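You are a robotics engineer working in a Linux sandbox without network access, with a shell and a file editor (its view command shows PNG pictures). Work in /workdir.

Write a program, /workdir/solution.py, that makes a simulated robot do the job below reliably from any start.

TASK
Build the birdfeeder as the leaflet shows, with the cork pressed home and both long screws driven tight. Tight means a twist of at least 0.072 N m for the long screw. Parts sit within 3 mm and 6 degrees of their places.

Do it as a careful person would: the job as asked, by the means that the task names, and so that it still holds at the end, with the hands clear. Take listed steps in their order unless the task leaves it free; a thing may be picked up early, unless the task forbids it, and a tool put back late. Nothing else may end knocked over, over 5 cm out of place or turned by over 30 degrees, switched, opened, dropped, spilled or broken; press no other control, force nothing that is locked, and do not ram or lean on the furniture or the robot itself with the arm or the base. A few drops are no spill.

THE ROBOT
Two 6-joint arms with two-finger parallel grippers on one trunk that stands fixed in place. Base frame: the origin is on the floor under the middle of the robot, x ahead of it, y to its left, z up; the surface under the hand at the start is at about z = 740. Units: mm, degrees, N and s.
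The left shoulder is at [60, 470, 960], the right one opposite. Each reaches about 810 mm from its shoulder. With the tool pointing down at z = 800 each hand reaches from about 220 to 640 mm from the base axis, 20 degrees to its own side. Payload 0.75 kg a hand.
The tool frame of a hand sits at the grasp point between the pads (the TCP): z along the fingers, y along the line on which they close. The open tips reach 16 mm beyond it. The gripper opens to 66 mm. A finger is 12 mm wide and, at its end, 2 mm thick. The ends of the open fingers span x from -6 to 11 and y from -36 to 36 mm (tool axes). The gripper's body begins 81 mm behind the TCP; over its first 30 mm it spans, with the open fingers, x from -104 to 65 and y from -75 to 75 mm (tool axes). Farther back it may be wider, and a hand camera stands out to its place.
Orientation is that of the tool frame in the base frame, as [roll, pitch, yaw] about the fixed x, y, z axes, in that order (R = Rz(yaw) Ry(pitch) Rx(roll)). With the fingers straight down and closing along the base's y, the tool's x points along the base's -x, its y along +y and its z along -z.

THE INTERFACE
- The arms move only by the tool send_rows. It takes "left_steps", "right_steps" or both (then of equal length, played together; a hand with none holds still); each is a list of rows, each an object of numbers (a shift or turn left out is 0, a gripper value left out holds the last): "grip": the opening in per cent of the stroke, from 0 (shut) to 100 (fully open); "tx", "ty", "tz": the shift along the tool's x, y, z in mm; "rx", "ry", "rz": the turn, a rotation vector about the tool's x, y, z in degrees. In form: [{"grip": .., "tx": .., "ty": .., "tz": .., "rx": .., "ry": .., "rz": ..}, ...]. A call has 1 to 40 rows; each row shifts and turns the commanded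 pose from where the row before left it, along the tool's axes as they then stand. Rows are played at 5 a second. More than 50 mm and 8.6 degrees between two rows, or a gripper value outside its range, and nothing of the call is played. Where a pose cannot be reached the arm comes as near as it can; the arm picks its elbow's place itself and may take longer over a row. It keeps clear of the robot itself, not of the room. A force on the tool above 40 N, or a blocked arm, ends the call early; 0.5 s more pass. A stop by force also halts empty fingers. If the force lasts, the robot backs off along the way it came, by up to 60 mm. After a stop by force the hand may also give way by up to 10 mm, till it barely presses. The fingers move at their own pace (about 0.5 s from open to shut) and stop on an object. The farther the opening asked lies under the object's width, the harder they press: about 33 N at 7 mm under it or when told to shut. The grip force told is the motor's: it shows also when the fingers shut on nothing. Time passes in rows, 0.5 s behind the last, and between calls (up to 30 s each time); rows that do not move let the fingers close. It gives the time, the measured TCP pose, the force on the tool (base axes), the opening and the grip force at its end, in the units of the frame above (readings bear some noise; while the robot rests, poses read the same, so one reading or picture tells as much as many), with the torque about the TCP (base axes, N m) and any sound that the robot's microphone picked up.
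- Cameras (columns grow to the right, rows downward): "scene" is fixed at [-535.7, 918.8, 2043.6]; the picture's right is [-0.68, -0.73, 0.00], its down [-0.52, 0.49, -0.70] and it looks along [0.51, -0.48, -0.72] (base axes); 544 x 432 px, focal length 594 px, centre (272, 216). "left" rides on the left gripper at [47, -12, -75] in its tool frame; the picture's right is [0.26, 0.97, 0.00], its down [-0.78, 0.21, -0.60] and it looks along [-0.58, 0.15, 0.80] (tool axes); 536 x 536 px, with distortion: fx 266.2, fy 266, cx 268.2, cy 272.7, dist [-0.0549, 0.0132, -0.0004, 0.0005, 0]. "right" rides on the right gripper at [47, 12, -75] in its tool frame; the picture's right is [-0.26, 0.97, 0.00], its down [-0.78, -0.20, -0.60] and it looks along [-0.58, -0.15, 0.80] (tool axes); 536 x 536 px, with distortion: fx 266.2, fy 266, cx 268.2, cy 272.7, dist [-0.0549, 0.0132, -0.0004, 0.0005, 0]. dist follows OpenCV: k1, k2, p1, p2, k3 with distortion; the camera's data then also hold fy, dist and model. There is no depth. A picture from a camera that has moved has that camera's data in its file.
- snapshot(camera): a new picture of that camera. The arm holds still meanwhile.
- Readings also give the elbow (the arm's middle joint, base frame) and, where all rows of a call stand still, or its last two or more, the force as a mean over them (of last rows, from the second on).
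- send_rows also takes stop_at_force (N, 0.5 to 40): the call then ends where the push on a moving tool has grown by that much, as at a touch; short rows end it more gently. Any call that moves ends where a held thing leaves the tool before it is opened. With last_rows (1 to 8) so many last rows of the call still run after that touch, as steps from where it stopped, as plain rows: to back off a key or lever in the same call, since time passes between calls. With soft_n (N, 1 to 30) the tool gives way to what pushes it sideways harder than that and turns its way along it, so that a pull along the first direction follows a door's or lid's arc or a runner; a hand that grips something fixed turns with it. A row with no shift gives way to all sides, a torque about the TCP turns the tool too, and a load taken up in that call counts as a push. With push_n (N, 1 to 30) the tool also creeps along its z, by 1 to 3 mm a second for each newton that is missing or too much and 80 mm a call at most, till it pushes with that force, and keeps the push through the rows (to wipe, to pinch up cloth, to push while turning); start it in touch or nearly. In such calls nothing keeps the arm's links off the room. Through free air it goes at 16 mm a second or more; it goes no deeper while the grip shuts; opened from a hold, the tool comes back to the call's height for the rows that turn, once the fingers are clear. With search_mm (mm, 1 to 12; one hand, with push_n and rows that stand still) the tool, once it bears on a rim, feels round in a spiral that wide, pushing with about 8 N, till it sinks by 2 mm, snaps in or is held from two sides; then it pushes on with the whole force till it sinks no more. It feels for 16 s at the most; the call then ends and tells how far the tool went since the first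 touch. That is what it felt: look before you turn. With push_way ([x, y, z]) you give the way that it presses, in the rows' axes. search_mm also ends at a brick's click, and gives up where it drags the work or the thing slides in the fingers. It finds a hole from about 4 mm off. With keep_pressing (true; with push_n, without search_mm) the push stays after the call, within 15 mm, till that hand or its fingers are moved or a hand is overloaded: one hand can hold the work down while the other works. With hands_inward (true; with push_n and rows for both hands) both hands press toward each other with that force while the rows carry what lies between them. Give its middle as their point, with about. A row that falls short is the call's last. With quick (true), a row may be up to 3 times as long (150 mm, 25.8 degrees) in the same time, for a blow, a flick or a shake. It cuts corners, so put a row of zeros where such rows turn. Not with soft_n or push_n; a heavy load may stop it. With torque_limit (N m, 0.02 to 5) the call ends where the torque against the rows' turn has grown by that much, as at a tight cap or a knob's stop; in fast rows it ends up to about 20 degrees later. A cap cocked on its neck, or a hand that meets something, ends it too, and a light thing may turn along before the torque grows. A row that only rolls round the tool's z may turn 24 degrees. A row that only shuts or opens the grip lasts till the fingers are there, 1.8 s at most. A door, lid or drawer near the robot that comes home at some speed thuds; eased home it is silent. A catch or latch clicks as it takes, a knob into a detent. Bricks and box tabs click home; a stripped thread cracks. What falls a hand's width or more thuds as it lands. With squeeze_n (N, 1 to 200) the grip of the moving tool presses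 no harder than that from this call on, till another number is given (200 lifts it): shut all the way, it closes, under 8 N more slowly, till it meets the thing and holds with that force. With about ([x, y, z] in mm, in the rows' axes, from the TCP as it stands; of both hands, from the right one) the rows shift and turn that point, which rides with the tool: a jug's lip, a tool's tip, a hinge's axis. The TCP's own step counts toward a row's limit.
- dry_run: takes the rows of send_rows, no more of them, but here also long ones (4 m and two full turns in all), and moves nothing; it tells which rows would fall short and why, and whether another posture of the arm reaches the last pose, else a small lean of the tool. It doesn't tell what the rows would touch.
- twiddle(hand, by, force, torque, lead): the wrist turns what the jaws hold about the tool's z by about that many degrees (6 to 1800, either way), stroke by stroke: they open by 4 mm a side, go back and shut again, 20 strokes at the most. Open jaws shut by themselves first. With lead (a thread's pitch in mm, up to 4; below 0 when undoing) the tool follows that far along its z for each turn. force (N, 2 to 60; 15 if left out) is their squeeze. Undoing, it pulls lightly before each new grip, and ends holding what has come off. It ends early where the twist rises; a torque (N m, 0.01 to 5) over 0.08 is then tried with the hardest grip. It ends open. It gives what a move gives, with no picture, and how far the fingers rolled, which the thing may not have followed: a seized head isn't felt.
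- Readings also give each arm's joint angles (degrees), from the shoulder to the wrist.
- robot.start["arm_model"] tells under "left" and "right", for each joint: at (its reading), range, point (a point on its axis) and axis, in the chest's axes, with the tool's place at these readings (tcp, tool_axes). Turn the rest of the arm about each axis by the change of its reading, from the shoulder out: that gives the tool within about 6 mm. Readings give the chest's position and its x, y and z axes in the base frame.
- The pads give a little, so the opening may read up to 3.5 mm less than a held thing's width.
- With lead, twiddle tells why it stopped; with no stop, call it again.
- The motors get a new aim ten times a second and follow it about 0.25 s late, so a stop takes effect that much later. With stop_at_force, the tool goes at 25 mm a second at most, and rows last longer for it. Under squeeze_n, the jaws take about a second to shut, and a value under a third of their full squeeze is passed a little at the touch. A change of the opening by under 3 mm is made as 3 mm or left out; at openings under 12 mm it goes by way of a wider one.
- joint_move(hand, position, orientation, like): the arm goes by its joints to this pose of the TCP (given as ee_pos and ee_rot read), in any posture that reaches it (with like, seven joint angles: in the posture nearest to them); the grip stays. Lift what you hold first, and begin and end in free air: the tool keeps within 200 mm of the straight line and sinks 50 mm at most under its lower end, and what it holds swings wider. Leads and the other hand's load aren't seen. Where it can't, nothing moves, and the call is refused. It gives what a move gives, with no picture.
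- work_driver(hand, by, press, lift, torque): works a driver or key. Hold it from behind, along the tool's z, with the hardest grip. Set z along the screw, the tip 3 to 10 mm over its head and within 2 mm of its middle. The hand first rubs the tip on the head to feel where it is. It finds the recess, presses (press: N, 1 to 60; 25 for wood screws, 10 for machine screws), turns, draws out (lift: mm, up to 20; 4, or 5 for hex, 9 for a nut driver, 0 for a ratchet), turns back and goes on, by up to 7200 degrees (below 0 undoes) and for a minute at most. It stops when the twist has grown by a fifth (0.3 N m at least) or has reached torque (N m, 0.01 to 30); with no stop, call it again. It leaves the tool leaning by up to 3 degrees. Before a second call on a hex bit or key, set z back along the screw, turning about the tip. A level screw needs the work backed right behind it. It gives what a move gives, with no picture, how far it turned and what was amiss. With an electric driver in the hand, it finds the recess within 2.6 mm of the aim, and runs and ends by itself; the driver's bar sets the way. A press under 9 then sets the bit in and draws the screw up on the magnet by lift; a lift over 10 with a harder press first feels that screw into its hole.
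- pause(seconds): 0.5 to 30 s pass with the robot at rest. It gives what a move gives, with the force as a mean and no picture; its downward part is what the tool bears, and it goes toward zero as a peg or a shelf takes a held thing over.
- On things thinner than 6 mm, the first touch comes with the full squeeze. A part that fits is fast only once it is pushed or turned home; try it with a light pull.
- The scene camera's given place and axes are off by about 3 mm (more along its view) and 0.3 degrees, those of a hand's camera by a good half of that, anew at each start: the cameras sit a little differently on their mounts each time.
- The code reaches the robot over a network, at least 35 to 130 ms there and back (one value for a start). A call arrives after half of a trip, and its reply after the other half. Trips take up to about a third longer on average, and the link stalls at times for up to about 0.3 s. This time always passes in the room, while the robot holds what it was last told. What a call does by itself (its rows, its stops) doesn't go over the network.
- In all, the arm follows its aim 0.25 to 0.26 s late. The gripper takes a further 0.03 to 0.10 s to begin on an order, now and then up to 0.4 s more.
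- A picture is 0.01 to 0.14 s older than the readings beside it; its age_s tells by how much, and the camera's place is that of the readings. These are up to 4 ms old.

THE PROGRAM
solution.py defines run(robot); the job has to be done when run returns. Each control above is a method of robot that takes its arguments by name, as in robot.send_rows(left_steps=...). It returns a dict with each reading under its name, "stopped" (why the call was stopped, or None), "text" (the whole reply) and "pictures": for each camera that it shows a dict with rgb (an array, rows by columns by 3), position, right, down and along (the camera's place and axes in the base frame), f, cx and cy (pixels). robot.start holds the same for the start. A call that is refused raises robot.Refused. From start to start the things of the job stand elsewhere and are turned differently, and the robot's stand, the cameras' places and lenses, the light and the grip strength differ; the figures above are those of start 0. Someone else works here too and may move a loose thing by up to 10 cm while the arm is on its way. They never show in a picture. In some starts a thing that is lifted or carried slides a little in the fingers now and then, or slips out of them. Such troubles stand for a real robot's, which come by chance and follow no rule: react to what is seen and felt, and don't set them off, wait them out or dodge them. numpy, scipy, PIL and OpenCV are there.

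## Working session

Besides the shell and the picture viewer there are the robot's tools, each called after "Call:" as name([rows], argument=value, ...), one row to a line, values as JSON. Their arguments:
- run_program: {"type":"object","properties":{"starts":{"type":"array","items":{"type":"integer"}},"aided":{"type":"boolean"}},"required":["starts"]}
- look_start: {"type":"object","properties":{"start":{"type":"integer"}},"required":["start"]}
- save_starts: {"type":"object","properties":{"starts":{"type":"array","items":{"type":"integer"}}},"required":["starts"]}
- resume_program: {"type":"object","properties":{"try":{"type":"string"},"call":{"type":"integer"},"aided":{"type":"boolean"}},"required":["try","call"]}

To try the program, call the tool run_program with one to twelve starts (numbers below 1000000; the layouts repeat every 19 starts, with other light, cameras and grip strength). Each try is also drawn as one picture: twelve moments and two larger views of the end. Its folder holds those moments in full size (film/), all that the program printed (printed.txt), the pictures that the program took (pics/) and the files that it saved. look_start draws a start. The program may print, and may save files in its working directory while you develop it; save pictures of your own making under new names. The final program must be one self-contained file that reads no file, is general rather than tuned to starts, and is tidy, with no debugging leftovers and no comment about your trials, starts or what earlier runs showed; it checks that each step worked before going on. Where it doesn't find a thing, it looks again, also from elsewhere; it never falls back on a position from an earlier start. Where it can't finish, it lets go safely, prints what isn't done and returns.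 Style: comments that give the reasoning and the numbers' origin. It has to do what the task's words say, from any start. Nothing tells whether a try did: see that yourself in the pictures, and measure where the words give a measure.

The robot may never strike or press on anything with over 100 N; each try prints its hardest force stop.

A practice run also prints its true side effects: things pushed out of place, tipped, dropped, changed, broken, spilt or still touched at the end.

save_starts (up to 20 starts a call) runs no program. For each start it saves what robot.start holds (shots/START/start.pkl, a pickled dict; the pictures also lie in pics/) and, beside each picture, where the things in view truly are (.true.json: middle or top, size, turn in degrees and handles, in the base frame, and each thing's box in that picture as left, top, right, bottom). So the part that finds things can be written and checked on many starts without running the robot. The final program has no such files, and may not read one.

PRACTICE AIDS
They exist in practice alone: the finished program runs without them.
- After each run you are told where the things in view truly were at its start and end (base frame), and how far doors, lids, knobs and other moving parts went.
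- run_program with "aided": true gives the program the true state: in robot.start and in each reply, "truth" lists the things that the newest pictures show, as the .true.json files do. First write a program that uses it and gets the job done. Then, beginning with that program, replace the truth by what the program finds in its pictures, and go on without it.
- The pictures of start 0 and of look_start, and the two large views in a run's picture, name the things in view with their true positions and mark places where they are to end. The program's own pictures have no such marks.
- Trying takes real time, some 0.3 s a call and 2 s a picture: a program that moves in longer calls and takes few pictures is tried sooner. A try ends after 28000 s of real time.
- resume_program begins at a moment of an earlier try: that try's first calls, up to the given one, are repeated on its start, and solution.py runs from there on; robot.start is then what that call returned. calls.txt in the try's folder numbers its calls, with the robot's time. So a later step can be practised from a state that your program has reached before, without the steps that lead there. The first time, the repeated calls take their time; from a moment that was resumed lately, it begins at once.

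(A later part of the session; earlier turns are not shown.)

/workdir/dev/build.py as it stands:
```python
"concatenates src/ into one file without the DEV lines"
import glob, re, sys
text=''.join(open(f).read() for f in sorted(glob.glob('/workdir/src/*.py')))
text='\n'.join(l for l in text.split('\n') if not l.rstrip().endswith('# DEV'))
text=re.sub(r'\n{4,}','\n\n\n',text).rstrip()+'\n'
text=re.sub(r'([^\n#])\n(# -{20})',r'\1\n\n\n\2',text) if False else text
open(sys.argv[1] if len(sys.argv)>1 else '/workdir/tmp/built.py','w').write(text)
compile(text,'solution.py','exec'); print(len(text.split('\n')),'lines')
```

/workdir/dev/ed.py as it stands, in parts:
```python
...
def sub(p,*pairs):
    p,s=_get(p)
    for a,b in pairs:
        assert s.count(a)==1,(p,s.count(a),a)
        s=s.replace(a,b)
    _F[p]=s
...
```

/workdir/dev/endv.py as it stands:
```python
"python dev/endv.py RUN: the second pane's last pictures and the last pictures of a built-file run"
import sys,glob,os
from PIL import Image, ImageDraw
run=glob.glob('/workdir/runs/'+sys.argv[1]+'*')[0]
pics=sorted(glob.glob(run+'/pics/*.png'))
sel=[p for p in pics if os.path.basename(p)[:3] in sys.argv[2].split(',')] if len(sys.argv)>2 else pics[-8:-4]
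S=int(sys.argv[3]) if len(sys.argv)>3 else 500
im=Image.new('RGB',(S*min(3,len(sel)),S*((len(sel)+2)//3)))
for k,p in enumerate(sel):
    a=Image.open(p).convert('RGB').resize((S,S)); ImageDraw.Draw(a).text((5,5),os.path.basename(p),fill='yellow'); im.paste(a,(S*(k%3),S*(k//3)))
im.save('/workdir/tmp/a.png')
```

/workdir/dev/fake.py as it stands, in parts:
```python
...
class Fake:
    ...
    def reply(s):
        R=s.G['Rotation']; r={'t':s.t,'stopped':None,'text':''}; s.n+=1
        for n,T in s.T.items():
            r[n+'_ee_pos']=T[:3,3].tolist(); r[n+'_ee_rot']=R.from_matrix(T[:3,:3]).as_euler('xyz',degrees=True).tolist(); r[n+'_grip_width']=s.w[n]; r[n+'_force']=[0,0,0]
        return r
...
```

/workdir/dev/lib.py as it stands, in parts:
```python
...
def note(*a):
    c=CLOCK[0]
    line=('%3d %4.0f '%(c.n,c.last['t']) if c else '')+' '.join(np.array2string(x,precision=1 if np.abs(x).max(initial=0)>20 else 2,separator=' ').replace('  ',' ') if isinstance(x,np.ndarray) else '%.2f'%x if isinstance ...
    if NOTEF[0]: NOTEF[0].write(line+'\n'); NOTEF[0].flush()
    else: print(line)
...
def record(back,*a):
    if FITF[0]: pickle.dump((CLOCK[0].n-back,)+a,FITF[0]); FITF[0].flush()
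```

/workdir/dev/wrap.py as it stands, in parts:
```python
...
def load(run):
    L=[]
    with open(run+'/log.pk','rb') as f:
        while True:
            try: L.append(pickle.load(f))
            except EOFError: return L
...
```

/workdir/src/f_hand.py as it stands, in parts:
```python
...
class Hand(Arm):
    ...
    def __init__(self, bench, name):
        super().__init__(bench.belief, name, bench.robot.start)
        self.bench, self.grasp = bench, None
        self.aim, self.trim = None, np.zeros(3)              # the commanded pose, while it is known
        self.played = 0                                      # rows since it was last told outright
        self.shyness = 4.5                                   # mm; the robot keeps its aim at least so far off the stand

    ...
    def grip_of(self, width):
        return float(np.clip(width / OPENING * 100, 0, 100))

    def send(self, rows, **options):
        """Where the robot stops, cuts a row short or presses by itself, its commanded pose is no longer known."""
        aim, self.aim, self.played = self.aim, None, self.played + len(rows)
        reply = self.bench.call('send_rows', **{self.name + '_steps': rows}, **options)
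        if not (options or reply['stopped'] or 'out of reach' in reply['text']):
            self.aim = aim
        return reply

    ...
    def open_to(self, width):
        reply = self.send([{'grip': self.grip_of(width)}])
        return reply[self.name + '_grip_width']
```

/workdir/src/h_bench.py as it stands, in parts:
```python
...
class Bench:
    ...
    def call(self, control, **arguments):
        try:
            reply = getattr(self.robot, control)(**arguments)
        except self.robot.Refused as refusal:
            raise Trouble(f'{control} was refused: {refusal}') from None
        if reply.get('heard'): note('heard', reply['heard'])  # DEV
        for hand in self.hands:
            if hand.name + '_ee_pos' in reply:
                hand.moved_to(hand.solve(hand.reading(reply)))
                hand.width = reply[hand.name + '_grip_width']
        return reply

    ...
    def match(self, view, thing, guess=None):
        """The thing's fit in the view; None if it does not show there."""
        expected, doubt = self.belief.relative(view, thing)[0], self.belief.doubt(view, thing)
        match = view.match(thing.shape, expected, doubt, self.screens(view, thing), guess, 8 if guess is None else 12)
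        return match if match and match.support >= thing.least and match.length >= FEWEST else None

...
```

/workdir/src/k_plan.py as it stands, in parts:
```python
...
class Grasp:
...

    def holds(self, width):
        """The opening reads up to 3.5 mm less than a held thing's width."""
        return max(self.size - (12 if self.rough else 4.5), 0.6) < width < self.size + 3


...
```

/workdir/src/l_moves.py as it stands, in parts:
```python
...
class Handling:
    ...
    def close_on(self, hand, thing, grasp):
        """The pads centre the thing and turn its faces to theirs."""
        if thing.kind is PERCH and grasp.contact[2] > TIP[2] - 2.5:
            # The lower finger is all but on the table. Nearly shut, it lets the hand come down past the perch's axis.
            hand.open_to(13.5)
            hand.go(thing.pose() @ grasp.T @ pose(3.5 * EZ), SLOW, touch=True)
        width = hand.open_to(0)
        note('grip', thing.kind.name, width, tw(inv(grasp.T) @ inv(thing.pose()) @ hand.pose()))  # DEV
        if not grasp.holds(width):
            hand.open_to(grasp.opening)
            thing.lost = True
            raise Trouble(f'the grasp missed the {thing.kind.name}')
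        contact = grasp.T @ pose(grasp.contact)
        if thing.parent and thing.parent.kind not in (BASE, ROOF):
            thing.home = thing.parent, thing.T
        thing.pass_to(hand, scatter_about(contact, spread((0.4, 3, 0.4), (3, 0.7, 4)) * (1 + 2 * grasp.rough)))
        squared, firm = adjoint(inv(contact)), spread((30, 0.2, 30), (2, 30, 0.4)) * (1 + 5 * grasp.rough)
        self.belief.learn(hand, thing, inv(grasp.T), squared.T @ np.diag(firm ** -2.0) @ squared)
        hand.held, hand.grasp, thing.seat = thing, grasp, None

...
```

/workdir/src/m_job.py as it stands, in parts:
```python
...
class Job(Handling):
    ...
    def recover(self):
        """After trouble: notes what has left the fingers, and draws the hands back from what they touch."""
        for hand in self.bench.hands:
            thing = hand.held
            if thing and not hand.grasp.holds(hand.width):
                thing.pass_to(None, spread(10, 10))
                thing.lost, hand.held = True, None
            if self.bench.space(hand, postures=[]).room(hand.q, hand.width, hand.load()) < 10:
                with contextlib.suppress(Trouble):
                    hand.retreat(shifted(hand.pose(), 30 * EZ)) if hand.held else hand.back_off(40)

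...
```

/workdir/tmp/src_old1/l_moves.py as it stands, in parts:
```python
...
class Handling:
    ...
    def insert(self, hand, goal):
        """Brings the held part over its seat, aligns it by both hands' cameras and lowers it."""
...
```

View /workdir/runs/062_start207/film.png

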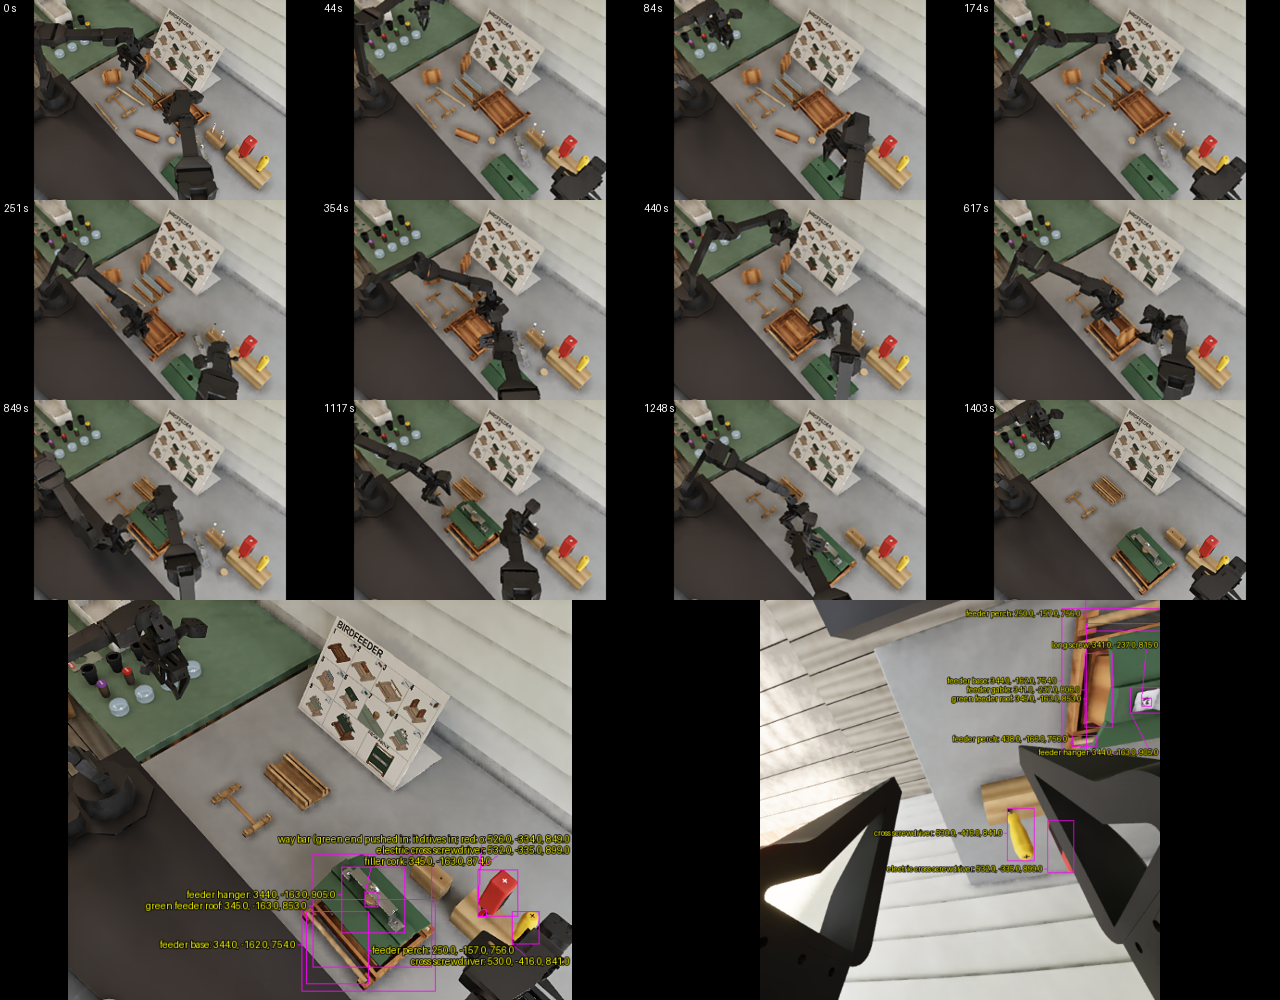

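```bash
cd /workdir; python dev/endv.py 062_start207 330,341,347,348,350,351,354,355,359 400; cp tmp/a.png tmp/b.png; ls runs/062_start211/pics | grep png | sed -n '150,260p' | cut -c1-5 | tr '\n' ' '
```

```text
459_r 464_l 465_r 470_l 471_r 479_l 480_r 492_l 493_r 495_r 497_r 507_l 508_r 510_l 511_r 520_l 521_r 529_l 530_r 537_l 538_r 543_l 544_r 549_l 550_r 558_l 559_r 567_l 568_r 575_l 576_r 584_l 585_r 591_l 592_r 594_l 595_r 603_l 604_r 611_l 612_r 619_l 620_r 626_l 627_r 631_l 632_r 639_l 640_r 646_l 647_r 655_l 656_r 661_l 662_r 669_l 670_r 672_l 673_r 679_l 680_r 684_l 685_r 692_l 693_r 704_l 705_r 710_l 712_l 717_l 720_r 722_r 724_r 726_r 730_r 736_r 737_l 740_r 741_l 751_r 752_l 755_r 756_l 759_r 760_l 770_r 771_l 775_r 776_l 781_r 782_l 
```

View /workdir/tmp/b.png

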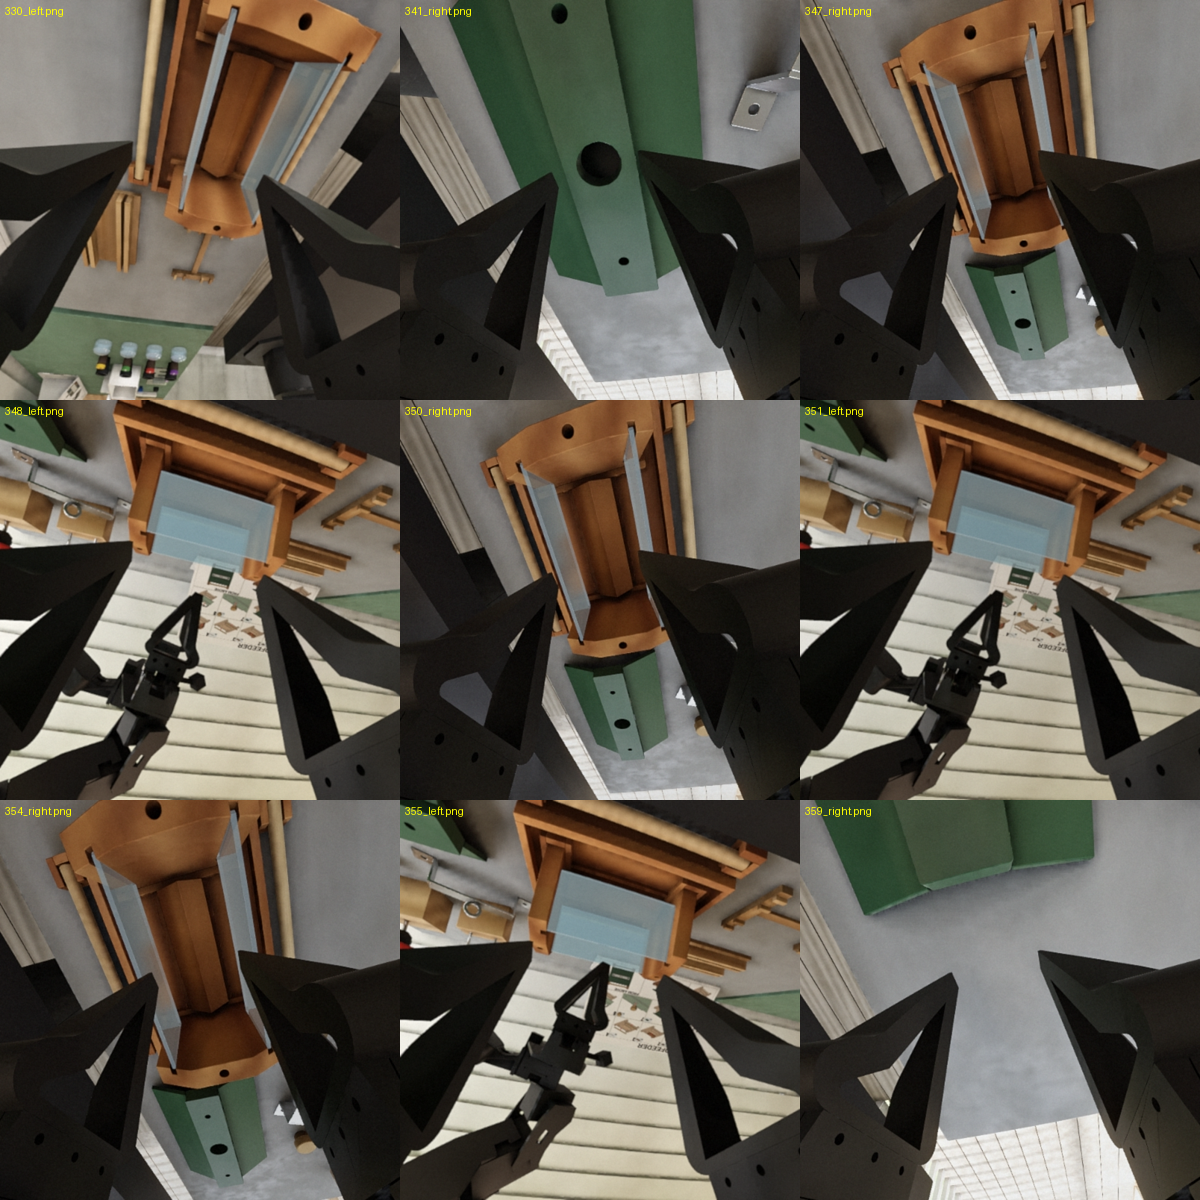

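```bash
cd /workdir; cat > tmp/q.py <<'E'
import sys,glob,numpy as np,re,collections
sys.path.insert(0,'/workdir/dev')
import wrap as W
F=collections.defaultdict(list); H=[]
for run in sorted(glob.glob('runs/05[4569]*')):
    try: L=W.load(run)
    except Exception as e: continue
    if L[0][2]['t']>0: continue
    for l in open(run+'/notes.txt'):
        m=re.match(r'\s*(\d+)\s+\d+ grip (\w+) (\S+)',l)
        if m:
            n=int(m[1]); name,k,r=L[n]; h='left' if 'left_steps' in k else 'right'
            F[m[2]].append(r[h+'_gripper_force'])
            if r['stopped']: print(run,n,r['stopped'][:80])
            for j in range(n+1,len(L)):
                kk=L[j][1].get(h+'_steps')
                if kk and any('grip' in row for row in kk): break
                if h+'_gripper_force' in L[j][2]: H.append((L[j][2][h+'_gripper_force'],L[j][2][h+'_grip_width'],m[2],run[5:],j))
for k,v in F.items(): print(k,len(v),np.percentile(v,[0,5,50,100]).round(1))
print(sorted(H)[:12],len(H))
E
python tmp/q.py; python dev/endv.py 062_start211 510,511,520,521,549,550,594,595,672 400; cat runs/062_start211/printed.txt
```

```text
wedge 52 [26.  27.1 32.8 33.6]
perch 105 [26.3 27.1 32.8 33.9]
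cork 71 [26.7 27.2 32.8 33.8]
base 48 [27.1 27.3 32.9 33.5]
gable 95 [26.6 27.4 32.8 33.8]
pane 93 [26.8 27.4 32.9 33.9]
roof 51 [26.4 27.2 32.8 33.4]
hanger 49 [25.5 27.1 32.7 33.6]
screw 90 [26.8 27.1 32.8 33.6]
driver 44 [26.3 27.3 32.8 33.6]
[(10.8, 0.0, 'perch', '059_start181', 103), (19.4, 0.0, 'roof', '056_start167', 286), (19.8, 0.0, 'roof', '056_start167', 287), (23.9, 0.0, 'wedge', '054_start148', 39), (24.1, 0.0, 'wedge', '054_start148', 40), (24.5, 0.0, 'perch', '059_start181', 106), (24.6, 0.0, 'gable', '054_start144', 205), (24.7, 0.0, 'wedge', '054_start147', 45), (24.8, 0.0, 'gable', '054_start144', 206), (24.8, 0.0, 'wedge', '054_start147', 52), (24.9, 0.0, 'perch', '059_start181', 105), (25.1, 0.0, 'wedge', '054_start147', 46)] 8912
the screw: the screw does not go in
the screw: the screw does not go in
The birdfeeder is built.
```

View /workdir/tmp/a.png

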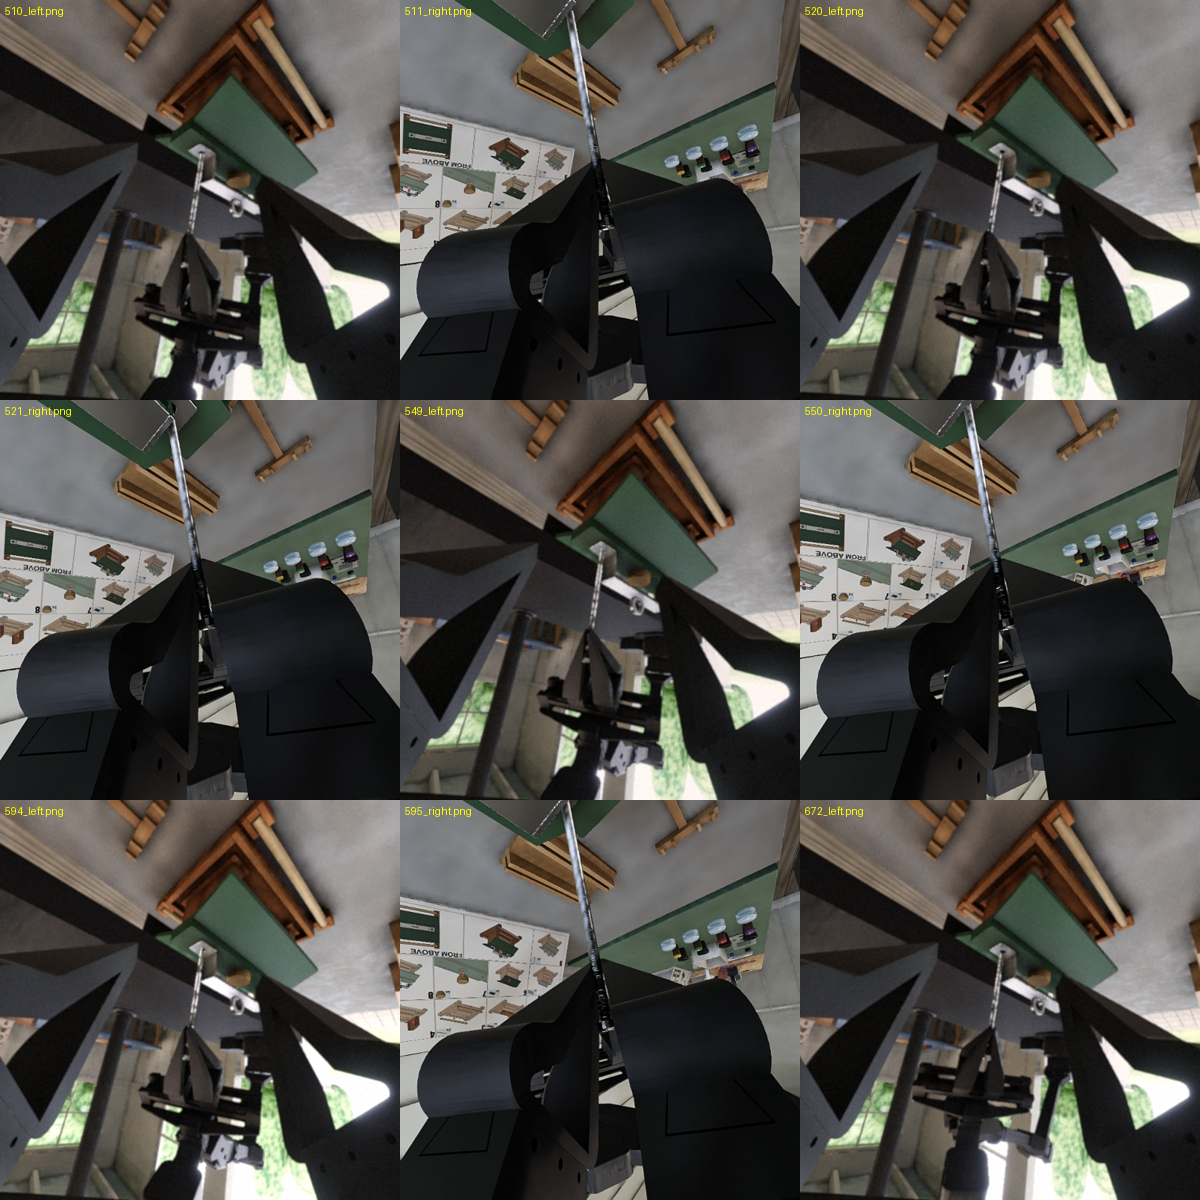

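```bash
cd /workdir; cat > tmp/e.py <<'E'
exec(open('dev/ed.py').read())
sub('k_plan.py',
('''    def holds(self, width):
        """The opening reads up to 3.5 mm less than a held thing's width."""
        return max(self.size - (12 if self.rough else 4.5), 0.6) < width < self.size + 3
''','''    def holds(self, hand):
        """The opening reads up to 3.5 mm less than a held thing's width. A stop by force may halt the fingers at
        just that width, so they must also press with half of their 33 N."""
        return max(self.size - (12 if self.rough else 4.5), 0.6) < hand.width < self.size + 3 and hand.squeeze > 16
'''))
sub('f_hand.py',
('''        self.bench, self.grasp = bench, None
''','''        self.bench, self.grasp, self.squeeze = bench, None, 0.0
'''),
('''        reply = self.send([{'grip': self.grip_of(width)}])
        return reply[self.name + '_grip_width']
''','''        self.send([{'grip': self.grip_of(width)}])
'''))
sub('h_bench.py',
('''                hand.width = reply[hand.name + '_grip_width']
''','''                hand.width, hand.squeeze = reply[hand.name + '_grip_width'], reply[hand.name + '_gripper_force']
'''))
sub('l_moves.py',
('''        width = hand.open_to(0)
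        note('grip', thing.kind.name, width, tw''','''        hand.open_to(0)
        note('grip', thing.kind.name, hand.width, tw'''),
('''        if not grasp.holds(width):''','''        if not grasp.holds(hand):'''))
sub('m_job.py',("not hand.grasp.holds(hand.width)","not hand.grasp.holds(hand)"))
E
python tmp/e.py; grep -n "open_to\|holds(" src/*.py | cut -c1-150; cat > tmp/q.py <<'E'
import sys,glob
sys.path.insert(0,'/workdir/dev')
import wrap as W
bad=0;n=0
for run in sorted(glob.glob('runs/059*')):
    for name,k,r in W.load(run):
        for h in ('left','right'):
            if h+'_ee_pos' in r: n+=1; bad+= not isinstance(r.get(h+'_gripper_force'),(int,float))
print(n,bad)
E
python tmp/q.py; cat runs/062_start207/pics/341_right.json | head -c 400; echo; sed -n 283,300p runs/062_start207/calls.txt | tr '\n' ';'
```

```text
src/f_hand.py:178:    def open_to(self, width):
src/k_plan.py:22:    def holds(self, hand):
src/l_moves.py:336:            hand.open_to(13.5)
src/l_moves.py:338:        hand.open_to(0)
src/l_moves.py:340:        if not grasp.holds(hand):
src/l_moves.py:341:            hand.open_to(grasp.opening)
src/l_moves.py:366:        hand.open_to(min(grasp.opening, grasp.size + 10))
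src/l_moves.py:368:        hand.open_to(OPENING)
src/m_job.py:60:            if thing and not hand.grasp.holds(hand):
src/m_job.py:322:                hand.open_to(OPENING)
8876 0
{"position": [313.5, -215.8, 894.9], "right": [0.9561, -0.2885, -0.051], "down": [-0.24, -0.8711, 0.4284], "along": [-0.168, -0.3974, -0.9021], "f": 266.2, "cx": 268.2, "cy": 272.7, "fy": 266.0, "dist": [-0.0549, 0.0132, -0.0004, 0.0005, 0], "model": "radial", "age_s": 0.024}
283 690.2 s send_rows;284 692.9 s send_rows;285 695.5 s send_rows;286 696.3 s send_rows;287 697.3 s send_rows;288 700.7 s send_rows;289 701.8 s send_rows;290 701.9 s snapshot;291 702.0 s snapshot;292 711.6 s send_rows;293 711.7 s snapshot;294 715.3 s send_rows;295 715.4 s snapshot;296 718.4 s send_rows;297 719.3 s send_rows;298 720.7 s joint_move;299 723.7 s send_rows;300 723.8 s snapshot;
```

```bash
cd /workdir; grep -c "screw does not go in" runs/05*/printed.txt runs/06*/printed.txt | grep -v ":0"; cp -r src bak/src_063; python dev/build.py /workdir/solution.py; cp solution.py bak/solution_063.py; grep -c "# DEV\|note(\|checkpoint\|record(" solution.py; diff bak/solution_062.py solution.py
```

```text
runs/054_start148/printed.txt:1
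runs/055_start162/printed.txt:1
runs/062_start211/printed.txt:2
2852 lines
0
928c928
<         self.bench, self.grasp = bench, None
---
>         self.bench, self.grasp, self.squeeze = bench, None, 0.0
1066,1067c1066
<         reply = self.send([{'grip': self.grip_of(width)}])
<         return reply[self.name + '_grip_width']
---
>         self.send([{'grip': self.grip_of(width)}])
1176c1175
<                 hand.width = reply[hand.name + '_grip_width']
---
>                 hand.width, hand.squeeze = reply[hand.name + '_grip_width'], reply[hand.name + '_gripper_force']
1693,1695c1692,1695
<     def holds(self, width):
<         """The opening reads up to 3.5 mm less than a held thing's width."""
<         return max(self.size - (12 if self.rough else 4.5), 0.6) < width < self.size + 3
---
>     def holds(self, hand):
>         """The opening reads up to 3.5 mm less than a held thing's width. A stop by force may halt the fingers at
>         just that width, so they must also press with half of their 33 N."""
>         return max(self.size - (12 if self.rough else 4.5), 0.6) < hand.width < self.size + 3 and hand.squeeze > 16
2294,2295c2294,2295
<         width = hand.open_to(0)
<         if not grasp.holds(width):
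---
>         hand.open_to(0)
>         if not grasp.holds(hand):
2444c2444
<             if thing and not hand.grasp.holds(hand.width):
---
>             if thing and not hand.grasp.holds(hand):
```

Call:
run_program(starts=[212,213,214,215,216,217])

```text
start 212: the program ran to its end; ended at 1332 s after 546 calls; force stops 0; side effects: none; picture: runs/063_start212/film.png
truly, at the start (base frame, mm): feeder base middle [498.0, -21.0, 754.0], turned -175.0 degrees; seed wedge middle [408.0, 261.0, 756.0], turned -102.0 degrees; feeder gable middle [512.0, 352.0, 790.0], turned -63.0 degrees; clear pane middle [460.0, 215.0, 782.0], turned -90.0 degrees; feeder perch middle [239.0, 136.0, 746.0], turned -105.0 degrees; feeder gable middle [392.0, 377.0, 790.0], turned -83.0 degrees; clear pane middle [520.0, 215.0, 782.0], turned -90.0 degrees; feeder perch middle [349.0, 240.0, 756.0], turned -90.0 degrees; green feeder roof middle [367.0, -282.0, 761.0], turned -108.0 degrees; feeder hanger middle [671.0, -225.0, 771.0], turned -89.0 degrees; filler cork middle [258.0, -112.0, 752.0], turned -75.0 degrees; long screw middle [530.0, -210.0, 812.0], turned -90.0 degrees; long screw middle [530.0, -260.0, 812.0], turned -90.0 degrees; electric cross screwdriver middle [529.0, -383.0, 899.0], turned -90.0 degrees; way bar (green end pushed in: it drives in; red: o middle [524.0, -383.0, 848.0], slid to 5.0 (shut -5.0, open 5.0); cross screwdriver middle [530.0, -466.0, 841.0], turned -90.0 degrees
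truly, at the end (base frame, mm): feeder base middle [337.0, -161.0, 754.0], turned -92.0 degrees; seed wedge middle [337.0, -160.0, 772.0], turned 88.0 degrees; feeder gable middle [340.0, -86.0, 806.0], turned -92.0 degrees; feeder perch middle [243.0, -157.0, 756.0], turned -92.0 degrees; feeder gable middle [334.0, -236.0, 806.0], turned 88.0 degrees; clear pane middle [301.0, -159.0, 812.0], turned -92.0 degrees; feeder perch middle [431.0, -163.0, 756.0], turned -92.0 degrees; green feeder roof middle [337.0, -160.0, 853.0], turned -92.0 degrees; feeder hanger middle [338.0, -160.0, 905.0], turned -92.0 degrees; filler cork middle [337.0, -160.0, 874.0], turned -78.0 degrees; long screw middle [339.0, -86.0, 815.0], turned -131.0 degrees; long screw middle [334.0, -236.0, 815.0], turned -108.0 degrees; electric cross screwdriver middle [532.0, -383.0, 899.0], turned -90.0 degrees; cross screwdriver middle [530.0, -466.0, 841.0], turned -90.0 degrees; way bar (green end pushed in: it drives in; red: o middle [526.0, -383.0, 849.0], slid to 5.0 (shut -5.0, open 5.0); electric cross screwdriver shaft middle [530.0, -383.0, 795.0], turned to -4930.3 degrees (shut 0.0, open 360.0)
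truly, parts that move: way bar (green end pushed in: it drives in; red: o slides from -5 (shut) to 5 (open) mm: 5 at the start, 5 to 5 on the way, 5 at the end; electric cross screwdriver shaft turns from 0 (shut) to 360 (open) degrees: 0 at the start, -4930.3 to 0 on the way, -4930.3 at the end
The birdfeeder is built.

start 213: the program ran to its end; ended at 1315 s after 553 calls; force stops 0; side effects: none; picture: runs/063_start213/film.png
truly, at the start (base frame, mm): feeder base middle [511.0, 14.0, 754.0], turned 29.0 degrees; seed wedge middle [309.0, 90.0, 756.0], turned -73.0 degrees; feeder gable middle [456.0, 488.0, 790.0], turned -81.0 degrees; clear pane middle [510.0, 265.0, 782.0], turned -90.0 degrees; feeder perch middle [341.0, 290.0, 756.0], turned -90.0 degrees; feeder gable middle [335.0, 442.0, 790.0], turned -61.0 degrees; clear pane middle [570.0, 265.0, 782.0], turned -90.0 degrees; feeder perch middle [463.0, 290.0, 746.0], turned -88.0 degrees; green feeder roof middle [340.0, -278.0, 761.0], turned -92.0 degrees; feeder hanger middle [465.0, -258.0, 771.0], turned -96.0 degrees; filler cork middle [322.0, -8.0, 752.0], turned -100.0 degrees; long screw middle [580.0, -160.0, 812.0], turned -90.0 degrees; long screw middle [580.0, -210.0, 812.0], turned -90.0 degrees; electric cross screwdriver middle [579.0, -333.0, 899.0], turned -90.0 degrees; cross screwdriver middle [580.0, -416.0, 841.0], turned -90.0 degrees
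truly, at the end (base frame, mm): feeder base middle [332.0, -161.0, 754.0], turned 88.0 degrees; seed wedge middle [332.0, -160.0, 772.0], turned -92.0 degrees; feeder gable middle [334.0, -85.0, 806.0], turned -92.0 degrees; feeder perch middle [237.0, -157.0, 756.0], turned -92.0 degrees; feeder gable middle [329.0, -235.0, 806.0], turned 88.0 degrees; clear pane middle [295.0, -159.0, 812.0], turned -92.0 degrees; feeder perch middle [426.0, -163.0, 756.0], turned -92.0 degrees; green feeder roof middle [332.0, -160.0, 853.0], turned -92.0 degrees; feeder hanger middle [332.0, -160.0, 905.0], turned -92.0 degrees; filler cork middle [332.0, -160.0, 874.0], turned -130.0 degrees; long screw middle [334.0, -86.0, 815.0], turned -165.0 degrees; long screw middle [329.0, -236.0, 815.0], turned -128.0 degrees; cross screwdriver middle [580.0, -416.0, 841.0], turned -90.0 degrees; electric cross screwdriver middle [579.0, -331.0, 899.0], turned -89.0 degrees; electric cross screwdriver shaft middle [579.0, -332.0, 795.0], turned to -4840.2 degrees (shut 0.0, open 360.0)
truly, parts that move: electric cross screwdriver shaft turns from 0 (shut) to 360 (open) degrees: 0 at the start, -4840.2 to 0 on the way, -4840.2 at the end; way bar (green end pushed in: it drives in; red: o slides from -5 (shut) to 5 (open) mm: 5 at the start, 5 to 5 on the way, 5 at the end
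The birdfeeder is built.

start 214: the program ran to its end; ended at 1351 s after 585 calls; force stops 0; side effects: none; picture: runs/063_start214/film.png
truly, at the start (base frame, mm): feeder base middle [443.0, 48.0, 754.0], turned -79.0 degrees; seed wedge middle [255.0, 87.0, 756.0], turned -109.0 degrees; feeder gable middle [473.0, 521.0, 790.0], turned -72.0 degrees; clear pane middle [460.0, 315.0, 782.0], turned -90.0 degrees; feeder perch middle [244.0, 328.0, 746.0], turned -78.0 degrees; feeder gable middle [309.0, 494.0, 790.0], turned -82.0 degrees; clear pane middle [520.0, 315.0, 782.0], turned -90.0 degrees; feeder perch middle [349.0, 340.0, 756.0], turned -90.0 degrees; green feeder roof middle [305.0, -219.0, 761.0], turned -92.0 degrees; feeder hanger middle [428.0, -191.0, 771.0], turned -85.0 degrees; filler cork middle [403.0, 250.0, 752.0], turned -101.0 degrees; long screw middle [530.0, -110.0, 812.0], turned -90.0 degrees; long screw middle [530.0, -160.0, 812.0], turned -90.0 degrees; electric cross screwdriver middle [529.0, -282.0, 899.0], turned -90.0 degrees; way bar (green end pushed in: it drives in; red: o middle [524.0, -282.0, 848.0], slid to 5.0 (shut -5.0, open 5.0); electric cross screwdriver shaft middle [530.0, -282.0, 795.0], turned to 0.0 degrees (shut 0.0, open 360.0)
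truly, at the end (base frame, mm): feeder base middle [329.0, -163.0, 754.0], turned -95.0 degrees; seed wedge middle [329.0, -163.0, 772.0], turned -95.0 degrees; feeder gable middle [336.0, -88.0, 806.0], turned -95.0 degrees; feeder perch middle [235.0, -154.0, 756.0], turned -95.0 degrees; feeder gable middle [322.0, -238.0, 806.0], turned 85.0 degrees; clear pane middle [293.0, -159.0, 812.0], turned -95.0 degrees; feeder perch middle [423.0, -171.0, 756.0], turned -95.0 degrees; green feeder roof middle [330.0, -162.0, 853.0], turned -95.0 degrees; feeder hanger middle [330.0, -163.0, 905.0], turned -95.0 degrees; filler cork middle [330.0, -162.0, 874.0], turned -105.0 degrees; long screw middle [335.0, -89.0, 815.0], turned 178.0 degrees; long screw middle [322.0, -238.0, 815.0], turned 125.0 degrees; cross screwdriver middle [530.0, -366.0, 841.0], turned -90.0 degrees; electric cross screwdriver middle [528.0, -281.0, 899.0], turned -90.0 degrees; way bar (green end pushed in: it drives in; red: o middle [524.0, -281.0, 848.0], slid to 5.0 (shut -5.0, open 5.0); electric cross screwdriver shaft middle [530.0, -282.0, 795.0], turned to -4776.8 degrees (shut 0.0, open 360.0)
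truly, parts that move: way bar (green end pushed in: it drives in; red: o slides from -5 (shut) to 5 (open) mm: 5 at the start, 5 to 5 on the way, 5 at the end; electric cross screwdriver shaft turns from 0 (shut) to 360 (open) degrees: 0 at the start, -4776.8 to 0 on the way, -4776.8 at the end
The birdfeeder is built.

start 215: the program ran to its end; ended at 1186 s after 487 calls; force stops 0; side effects: none; picture: runs/063_start215/film.png
truly, at the start (base frame, mm): feeder base middle [438.0, -23.0, 754.0], turned -90.0 degrees; seed wedge middle [247.0, 4.0, 756.0], turned -106.0 degrees; feeder gable middle [499.0, 350.0, 790.0], turned -83.0 degrees; clear pane middle [460.0, 215.0, 782.0], turned -90.0 degrees; feeder perch middle [394.0, 224.0, 746.0], turned -95.0 degrees; feeder gable middle [273.0, 407.0, 790.0], turned -118.0 degrees; clear pane middle [520.0, 215.0, 782.0], turned -90.0 degrees; feeder perch middle [349.0, 240.0, 756.0], turned -90.0 degrees; green feeder roof middle [333.0, -361.0, 761.0], turned -113.0 degrees; feeder hanger middle [708.0, -209.0, 771.0], turned 23.0 degrees; filler cork middle [390.0, -194.0, 752.0], turned 177.0 degrees; long screw middle [530.0, -210.0, 812.0], turned -90.0 degrees; long screw middle [530.0, -260.0, 812.0], turned -90.0 degrees; electric cross screwdriver middle [529.0, -383.0, 899.0], turned -90.0 degrees; way bar (green end pushed in: it drives in; red: o middle [524.0, -383.0, 848.0], slid to 5.0 (shut -5.0, open 5.0); electric cross screwdriver shaft middle [530.0, -383.0, 795.0], turned to 0.0 degrees (shut 0.0, open 360.0)
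truly, at the end (base frame, mm): feeder base middle [342.0, -166.0, 754.0], turned -92.0 degrees; seed wedge middle [342.0, -165.0, 772.0], turned -92.0 degrees; feeder gable middle [345.0, -90.0, 806.0], turned -92.0 degrees; feeder perch middle [248.0, -162.0, 756.0], turned -92.0 degrees; feeder gable middle [340.0, -240.0, 806.0], turned 88.0 degrees; clear pane middle [307.0, -164.0, 812.0], turned -92.0 degrees; feeder perch middle [437.0, -167.0, 756.0], turned -92.0 degrees; green feeder roof middle [342.0, -165.0, 853.0], turned -92.0 degrees; feeder hanger middle [342.0, -165.0, 905.0], turned 88.0 degrees; filler cork middle [342.0, -165.0, 874.0], turned 173.0 degrees; long screw middle [344.0, -91.0, 815.0], turned -125.0 degrees; long screw middle [340.0, -241.0, 815.0], turned -104.0 degrees; electric cross screwdriver middle [528.0, -383.0, 899.0], turned -90.0 degrees; cross screwdriver middle [530.0, -466.0, 841.0], turned -90.0 degrees; way bar (green end pushed in: it drives in; red: o middle [524.0, -383.0, 848.0], slid to 5.0 (shut -5.0, open 5.0); electric cross screwdriver shaft middle [530.0, -383.0, 795.0], turned to -4739.6 degrees (shut 0.0, open 360.0)
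truly, parts that move: way bar (green end pushed in: it drives in; red: o slides from -5 (shut) to 5 (open) mm: 5 at the start, 5 to 5 on the way, 5 at the end; electric cross screwdriver shaft turns from 0 (shut) to 360 (open) degrees: 0 at the start, -4739.6 to 0 on the way, -4739.6 at the end
The birdfeeder is built.

start 216: the program ran to its end; ended at 1354 s after 555 calls; force stops 0; side effects: none; picture: runs/063_start216/film.png
truly, at the start (base frame, mm): feeder base middle [487.0, 21.0, 754.0], turned -146.0 degrees; seed wedge middle [263.0, 14.0, 756.0], turned -86.0 degrees; feeder gable middle [554.0, 413.0, 790.0], turned -104.0 degrees; clear pane middle [460.0, 265.0, 782.0], turned -90.0 degrees; feeder perch middle [258.0, 306.0, 746.0], turned -93.0 degrees; feeder gable middle [449.0, 487.0, 790.0], turned -106.0 degrees; clear pane middle [520.0, 265.0, 782.0], turned -90.0 degrees; feeder perch middle [414.0, 294.0, 746.0], turned -87.0 degrees; green feeder roof middle [340.0, -299.0, 761.0], turned -89.0 degrees; feeder hanger middle [463.0, -308.0, 771.0], turned -93.0 degrees; filler cork middle [631.0, -182.0, 752.0], turned -16.0 degrees; long screw middle [530.0, -160.0, 812.0], turned -90.0 degrees; long screw middle [530.0, -210.0, 812.0], turned -90.0 degrees; electric cross screwdriver middle [529.0, -333.0, 899.0], turned -90.0 degrees; way bar (green end pushed in: it drives in; red: o middle [524.0, -333.0, 848.0], slid to 5.0 (shut -5.0, open 5.0); electric cross screwdriver shaft middle [530.0, -333.0, 795.0], turned to 0.0 degrees (shut 0.0, open 360.0)
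truly, at the end (base frame, mm): feeder base middle [339.0, -159.0, 754.0], turned -93.0 degrees; seed wedge middle [340.0, -159.0, 772.0], turned -93.0 degrees; feeder gable middle [343.0, -84.0, 806.0], turned -93.0 degrees; feeder perch middle [245.0, -154.0, 756.0], turned -93.0 degrees; feeder gable middle [335.0, -234.0, 806.0], turned 87.0 degrees; clear pane middle [303.0, -156.0, 812.0], turned -93.0 degrees; feeder perch middle [434.0, -163.0, 756.0], turned 87.0 degrees; green feeder roof middle [339.0, -158.0, 853.0], turned -93.0 degrees; feeder hanger middle [340.0, -158.0, 905.0], turned 87.0 degrees; filler cork middle [339.0, -158.0, 874.0], turned 11.0 degrees; long screw middle [343.0, -84.0, 815.0], turned -158.0 degrees; long screw middle [336.0, -234.0, 815.0], turned 159.0 degrees; electric cross screwdriver middle [528.0, -333.0, 899.0], turned -90.0 degrees; cross screwdriver middle [530.0, -416.0, 841.0], turned -90.0 degrees; way bar (green end pushed in: it drives in; red: o middle [524.0, -333.0, 848.0], slid to 5.0 (shut -5.0, open 5.0); electric cross screwdriver shaft middle [530.0, -333.0, 795.0], turned to -8715.2 degrees (shut 0.0, open 360.0)
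truly, parts that move: way bar (green end pushed in: it drives in; red: o slides from -5 (shut) to 5 (open) mm: 5 at the start, 5 to 5 on the way, 5 at the end; electric cross screwdriver shaft turns from 0 (shut) to 360 (open) degrees: 0 at the start, -8715.2 to 0 on the way, -8715.2 at the end
The birdfeeder is built.

start 217: the program ran to its end; ended at 1362 s after 569 calls; force stops 0; side effects: none; picture: runs/063_start217/film.png
truly, at the start (base frame, mm): feeder base middle [548.0, 91.0, 754.0], turned -87.0 degrees; seed wedge middle [275.0, 27.0, 756.0], turned -173.0 degrees; feeder gable middle [616.0, 467.0, 790.0], turned -72.0 degrees; clear pane middle [460.0, 315.0, 782.0], turned -90.0 degrees; feeder perch middle [271.0, 221.0, 746.0], turned -68.0 degrees; feeder gable middle [387.0, 509.0, 790.0], turned -127.0 degrees; clear pane middle [520.0, 315.0, 782.0], turned -90.0 degrees; feeder perch middle [383.0, 309.0, 746.0], turned -100.0 degrees; green feeder roof middle [345.0, -216.0, 761.0], turned -86.0 degrees; feeder hanger middle [528.0, -61.0, 771.0], turned 6.0 degrees; filler cork middle [384.0, -5.0, 752.0], turned -96.0 degrees; long screw middle [530.0, -110.0, 812.0], turned -90.0 degrees; long screw middle [530.0, -160.0, 812.0], turned -90.0 degrees; electric cross screwdriver middle [529.0, -283.0, 899.0], turned -90.0 degrees; cross screwdriver middle [530.0, -366.0, 841.0], turned -90.0 degrees
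truly, at the end (base frame, mm): feeder base middle [345.0, -155.0, 754.0], turned -90.0 degrees; seed wedge middle [345.0, -154.0, 772.0], turned -90.0 degrees; feeder gable middle [346.0, -79.0, 806.0], turned -90.0 degrees; feeder perch middle [440.0, -154.0, 756.0], turned -90.0 degrees; feeder gable middle [345.0, -229.0, 806.0], turned 90.0 degrees; clear pane middle [310.0, -154.0, 812.0], turned -90.0 degrees; feeder perch middle [251.0, -153.0, 756.0], turned -90.0 degrees; green feeder roof middle [345.0, -154.0, 853.0], turned -90.0 degrees; feeder hanger middle [345.0, -154.0, 905.0], turned 90.0 degrees; filler cork middle [345.0, -154.0, 874.0], turned -38.0 degrees; long screw middle [345.0, -230.0, 815.0], turned -133.0 degrees; long screw middle [346.0, -80.0, 815.0], turned -159.0 degrees; cross screwdriver middle [530.0, -366.0, 841.0], turned -90.0 degrees; electric cross screwdriver middle [528.0, -283.0, 899.0], turned -90.0 degrees; way bar (green end pushed in: it drives in; red: o middle [524.0, -283.0, 848.0], slid to 5.0 (shut -5.0, open 5.0); electric cross screwdriver shaft middle [530.0, -283.0, 795.0], turned to -4666.5 degrees (shut 0.0, open 360.0)
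truly, parts that move: way bar (green end pushed in: it drives in; red: o slides from -5 (shut) to 5 (open) mm: 5 at the start, 5 to 5 on the way, 5 at the end; electric cross screwdriver shaft turns from 0 (shut) to 360 (open) degrees: 0 at the start, -4666.5 to 0 on the way, -4666.5 at the end
The birdfeeder is built.
```

```bash
cd /workdir; cmp solution.py bak/solution_063.py && echo same
```

```text
same
```

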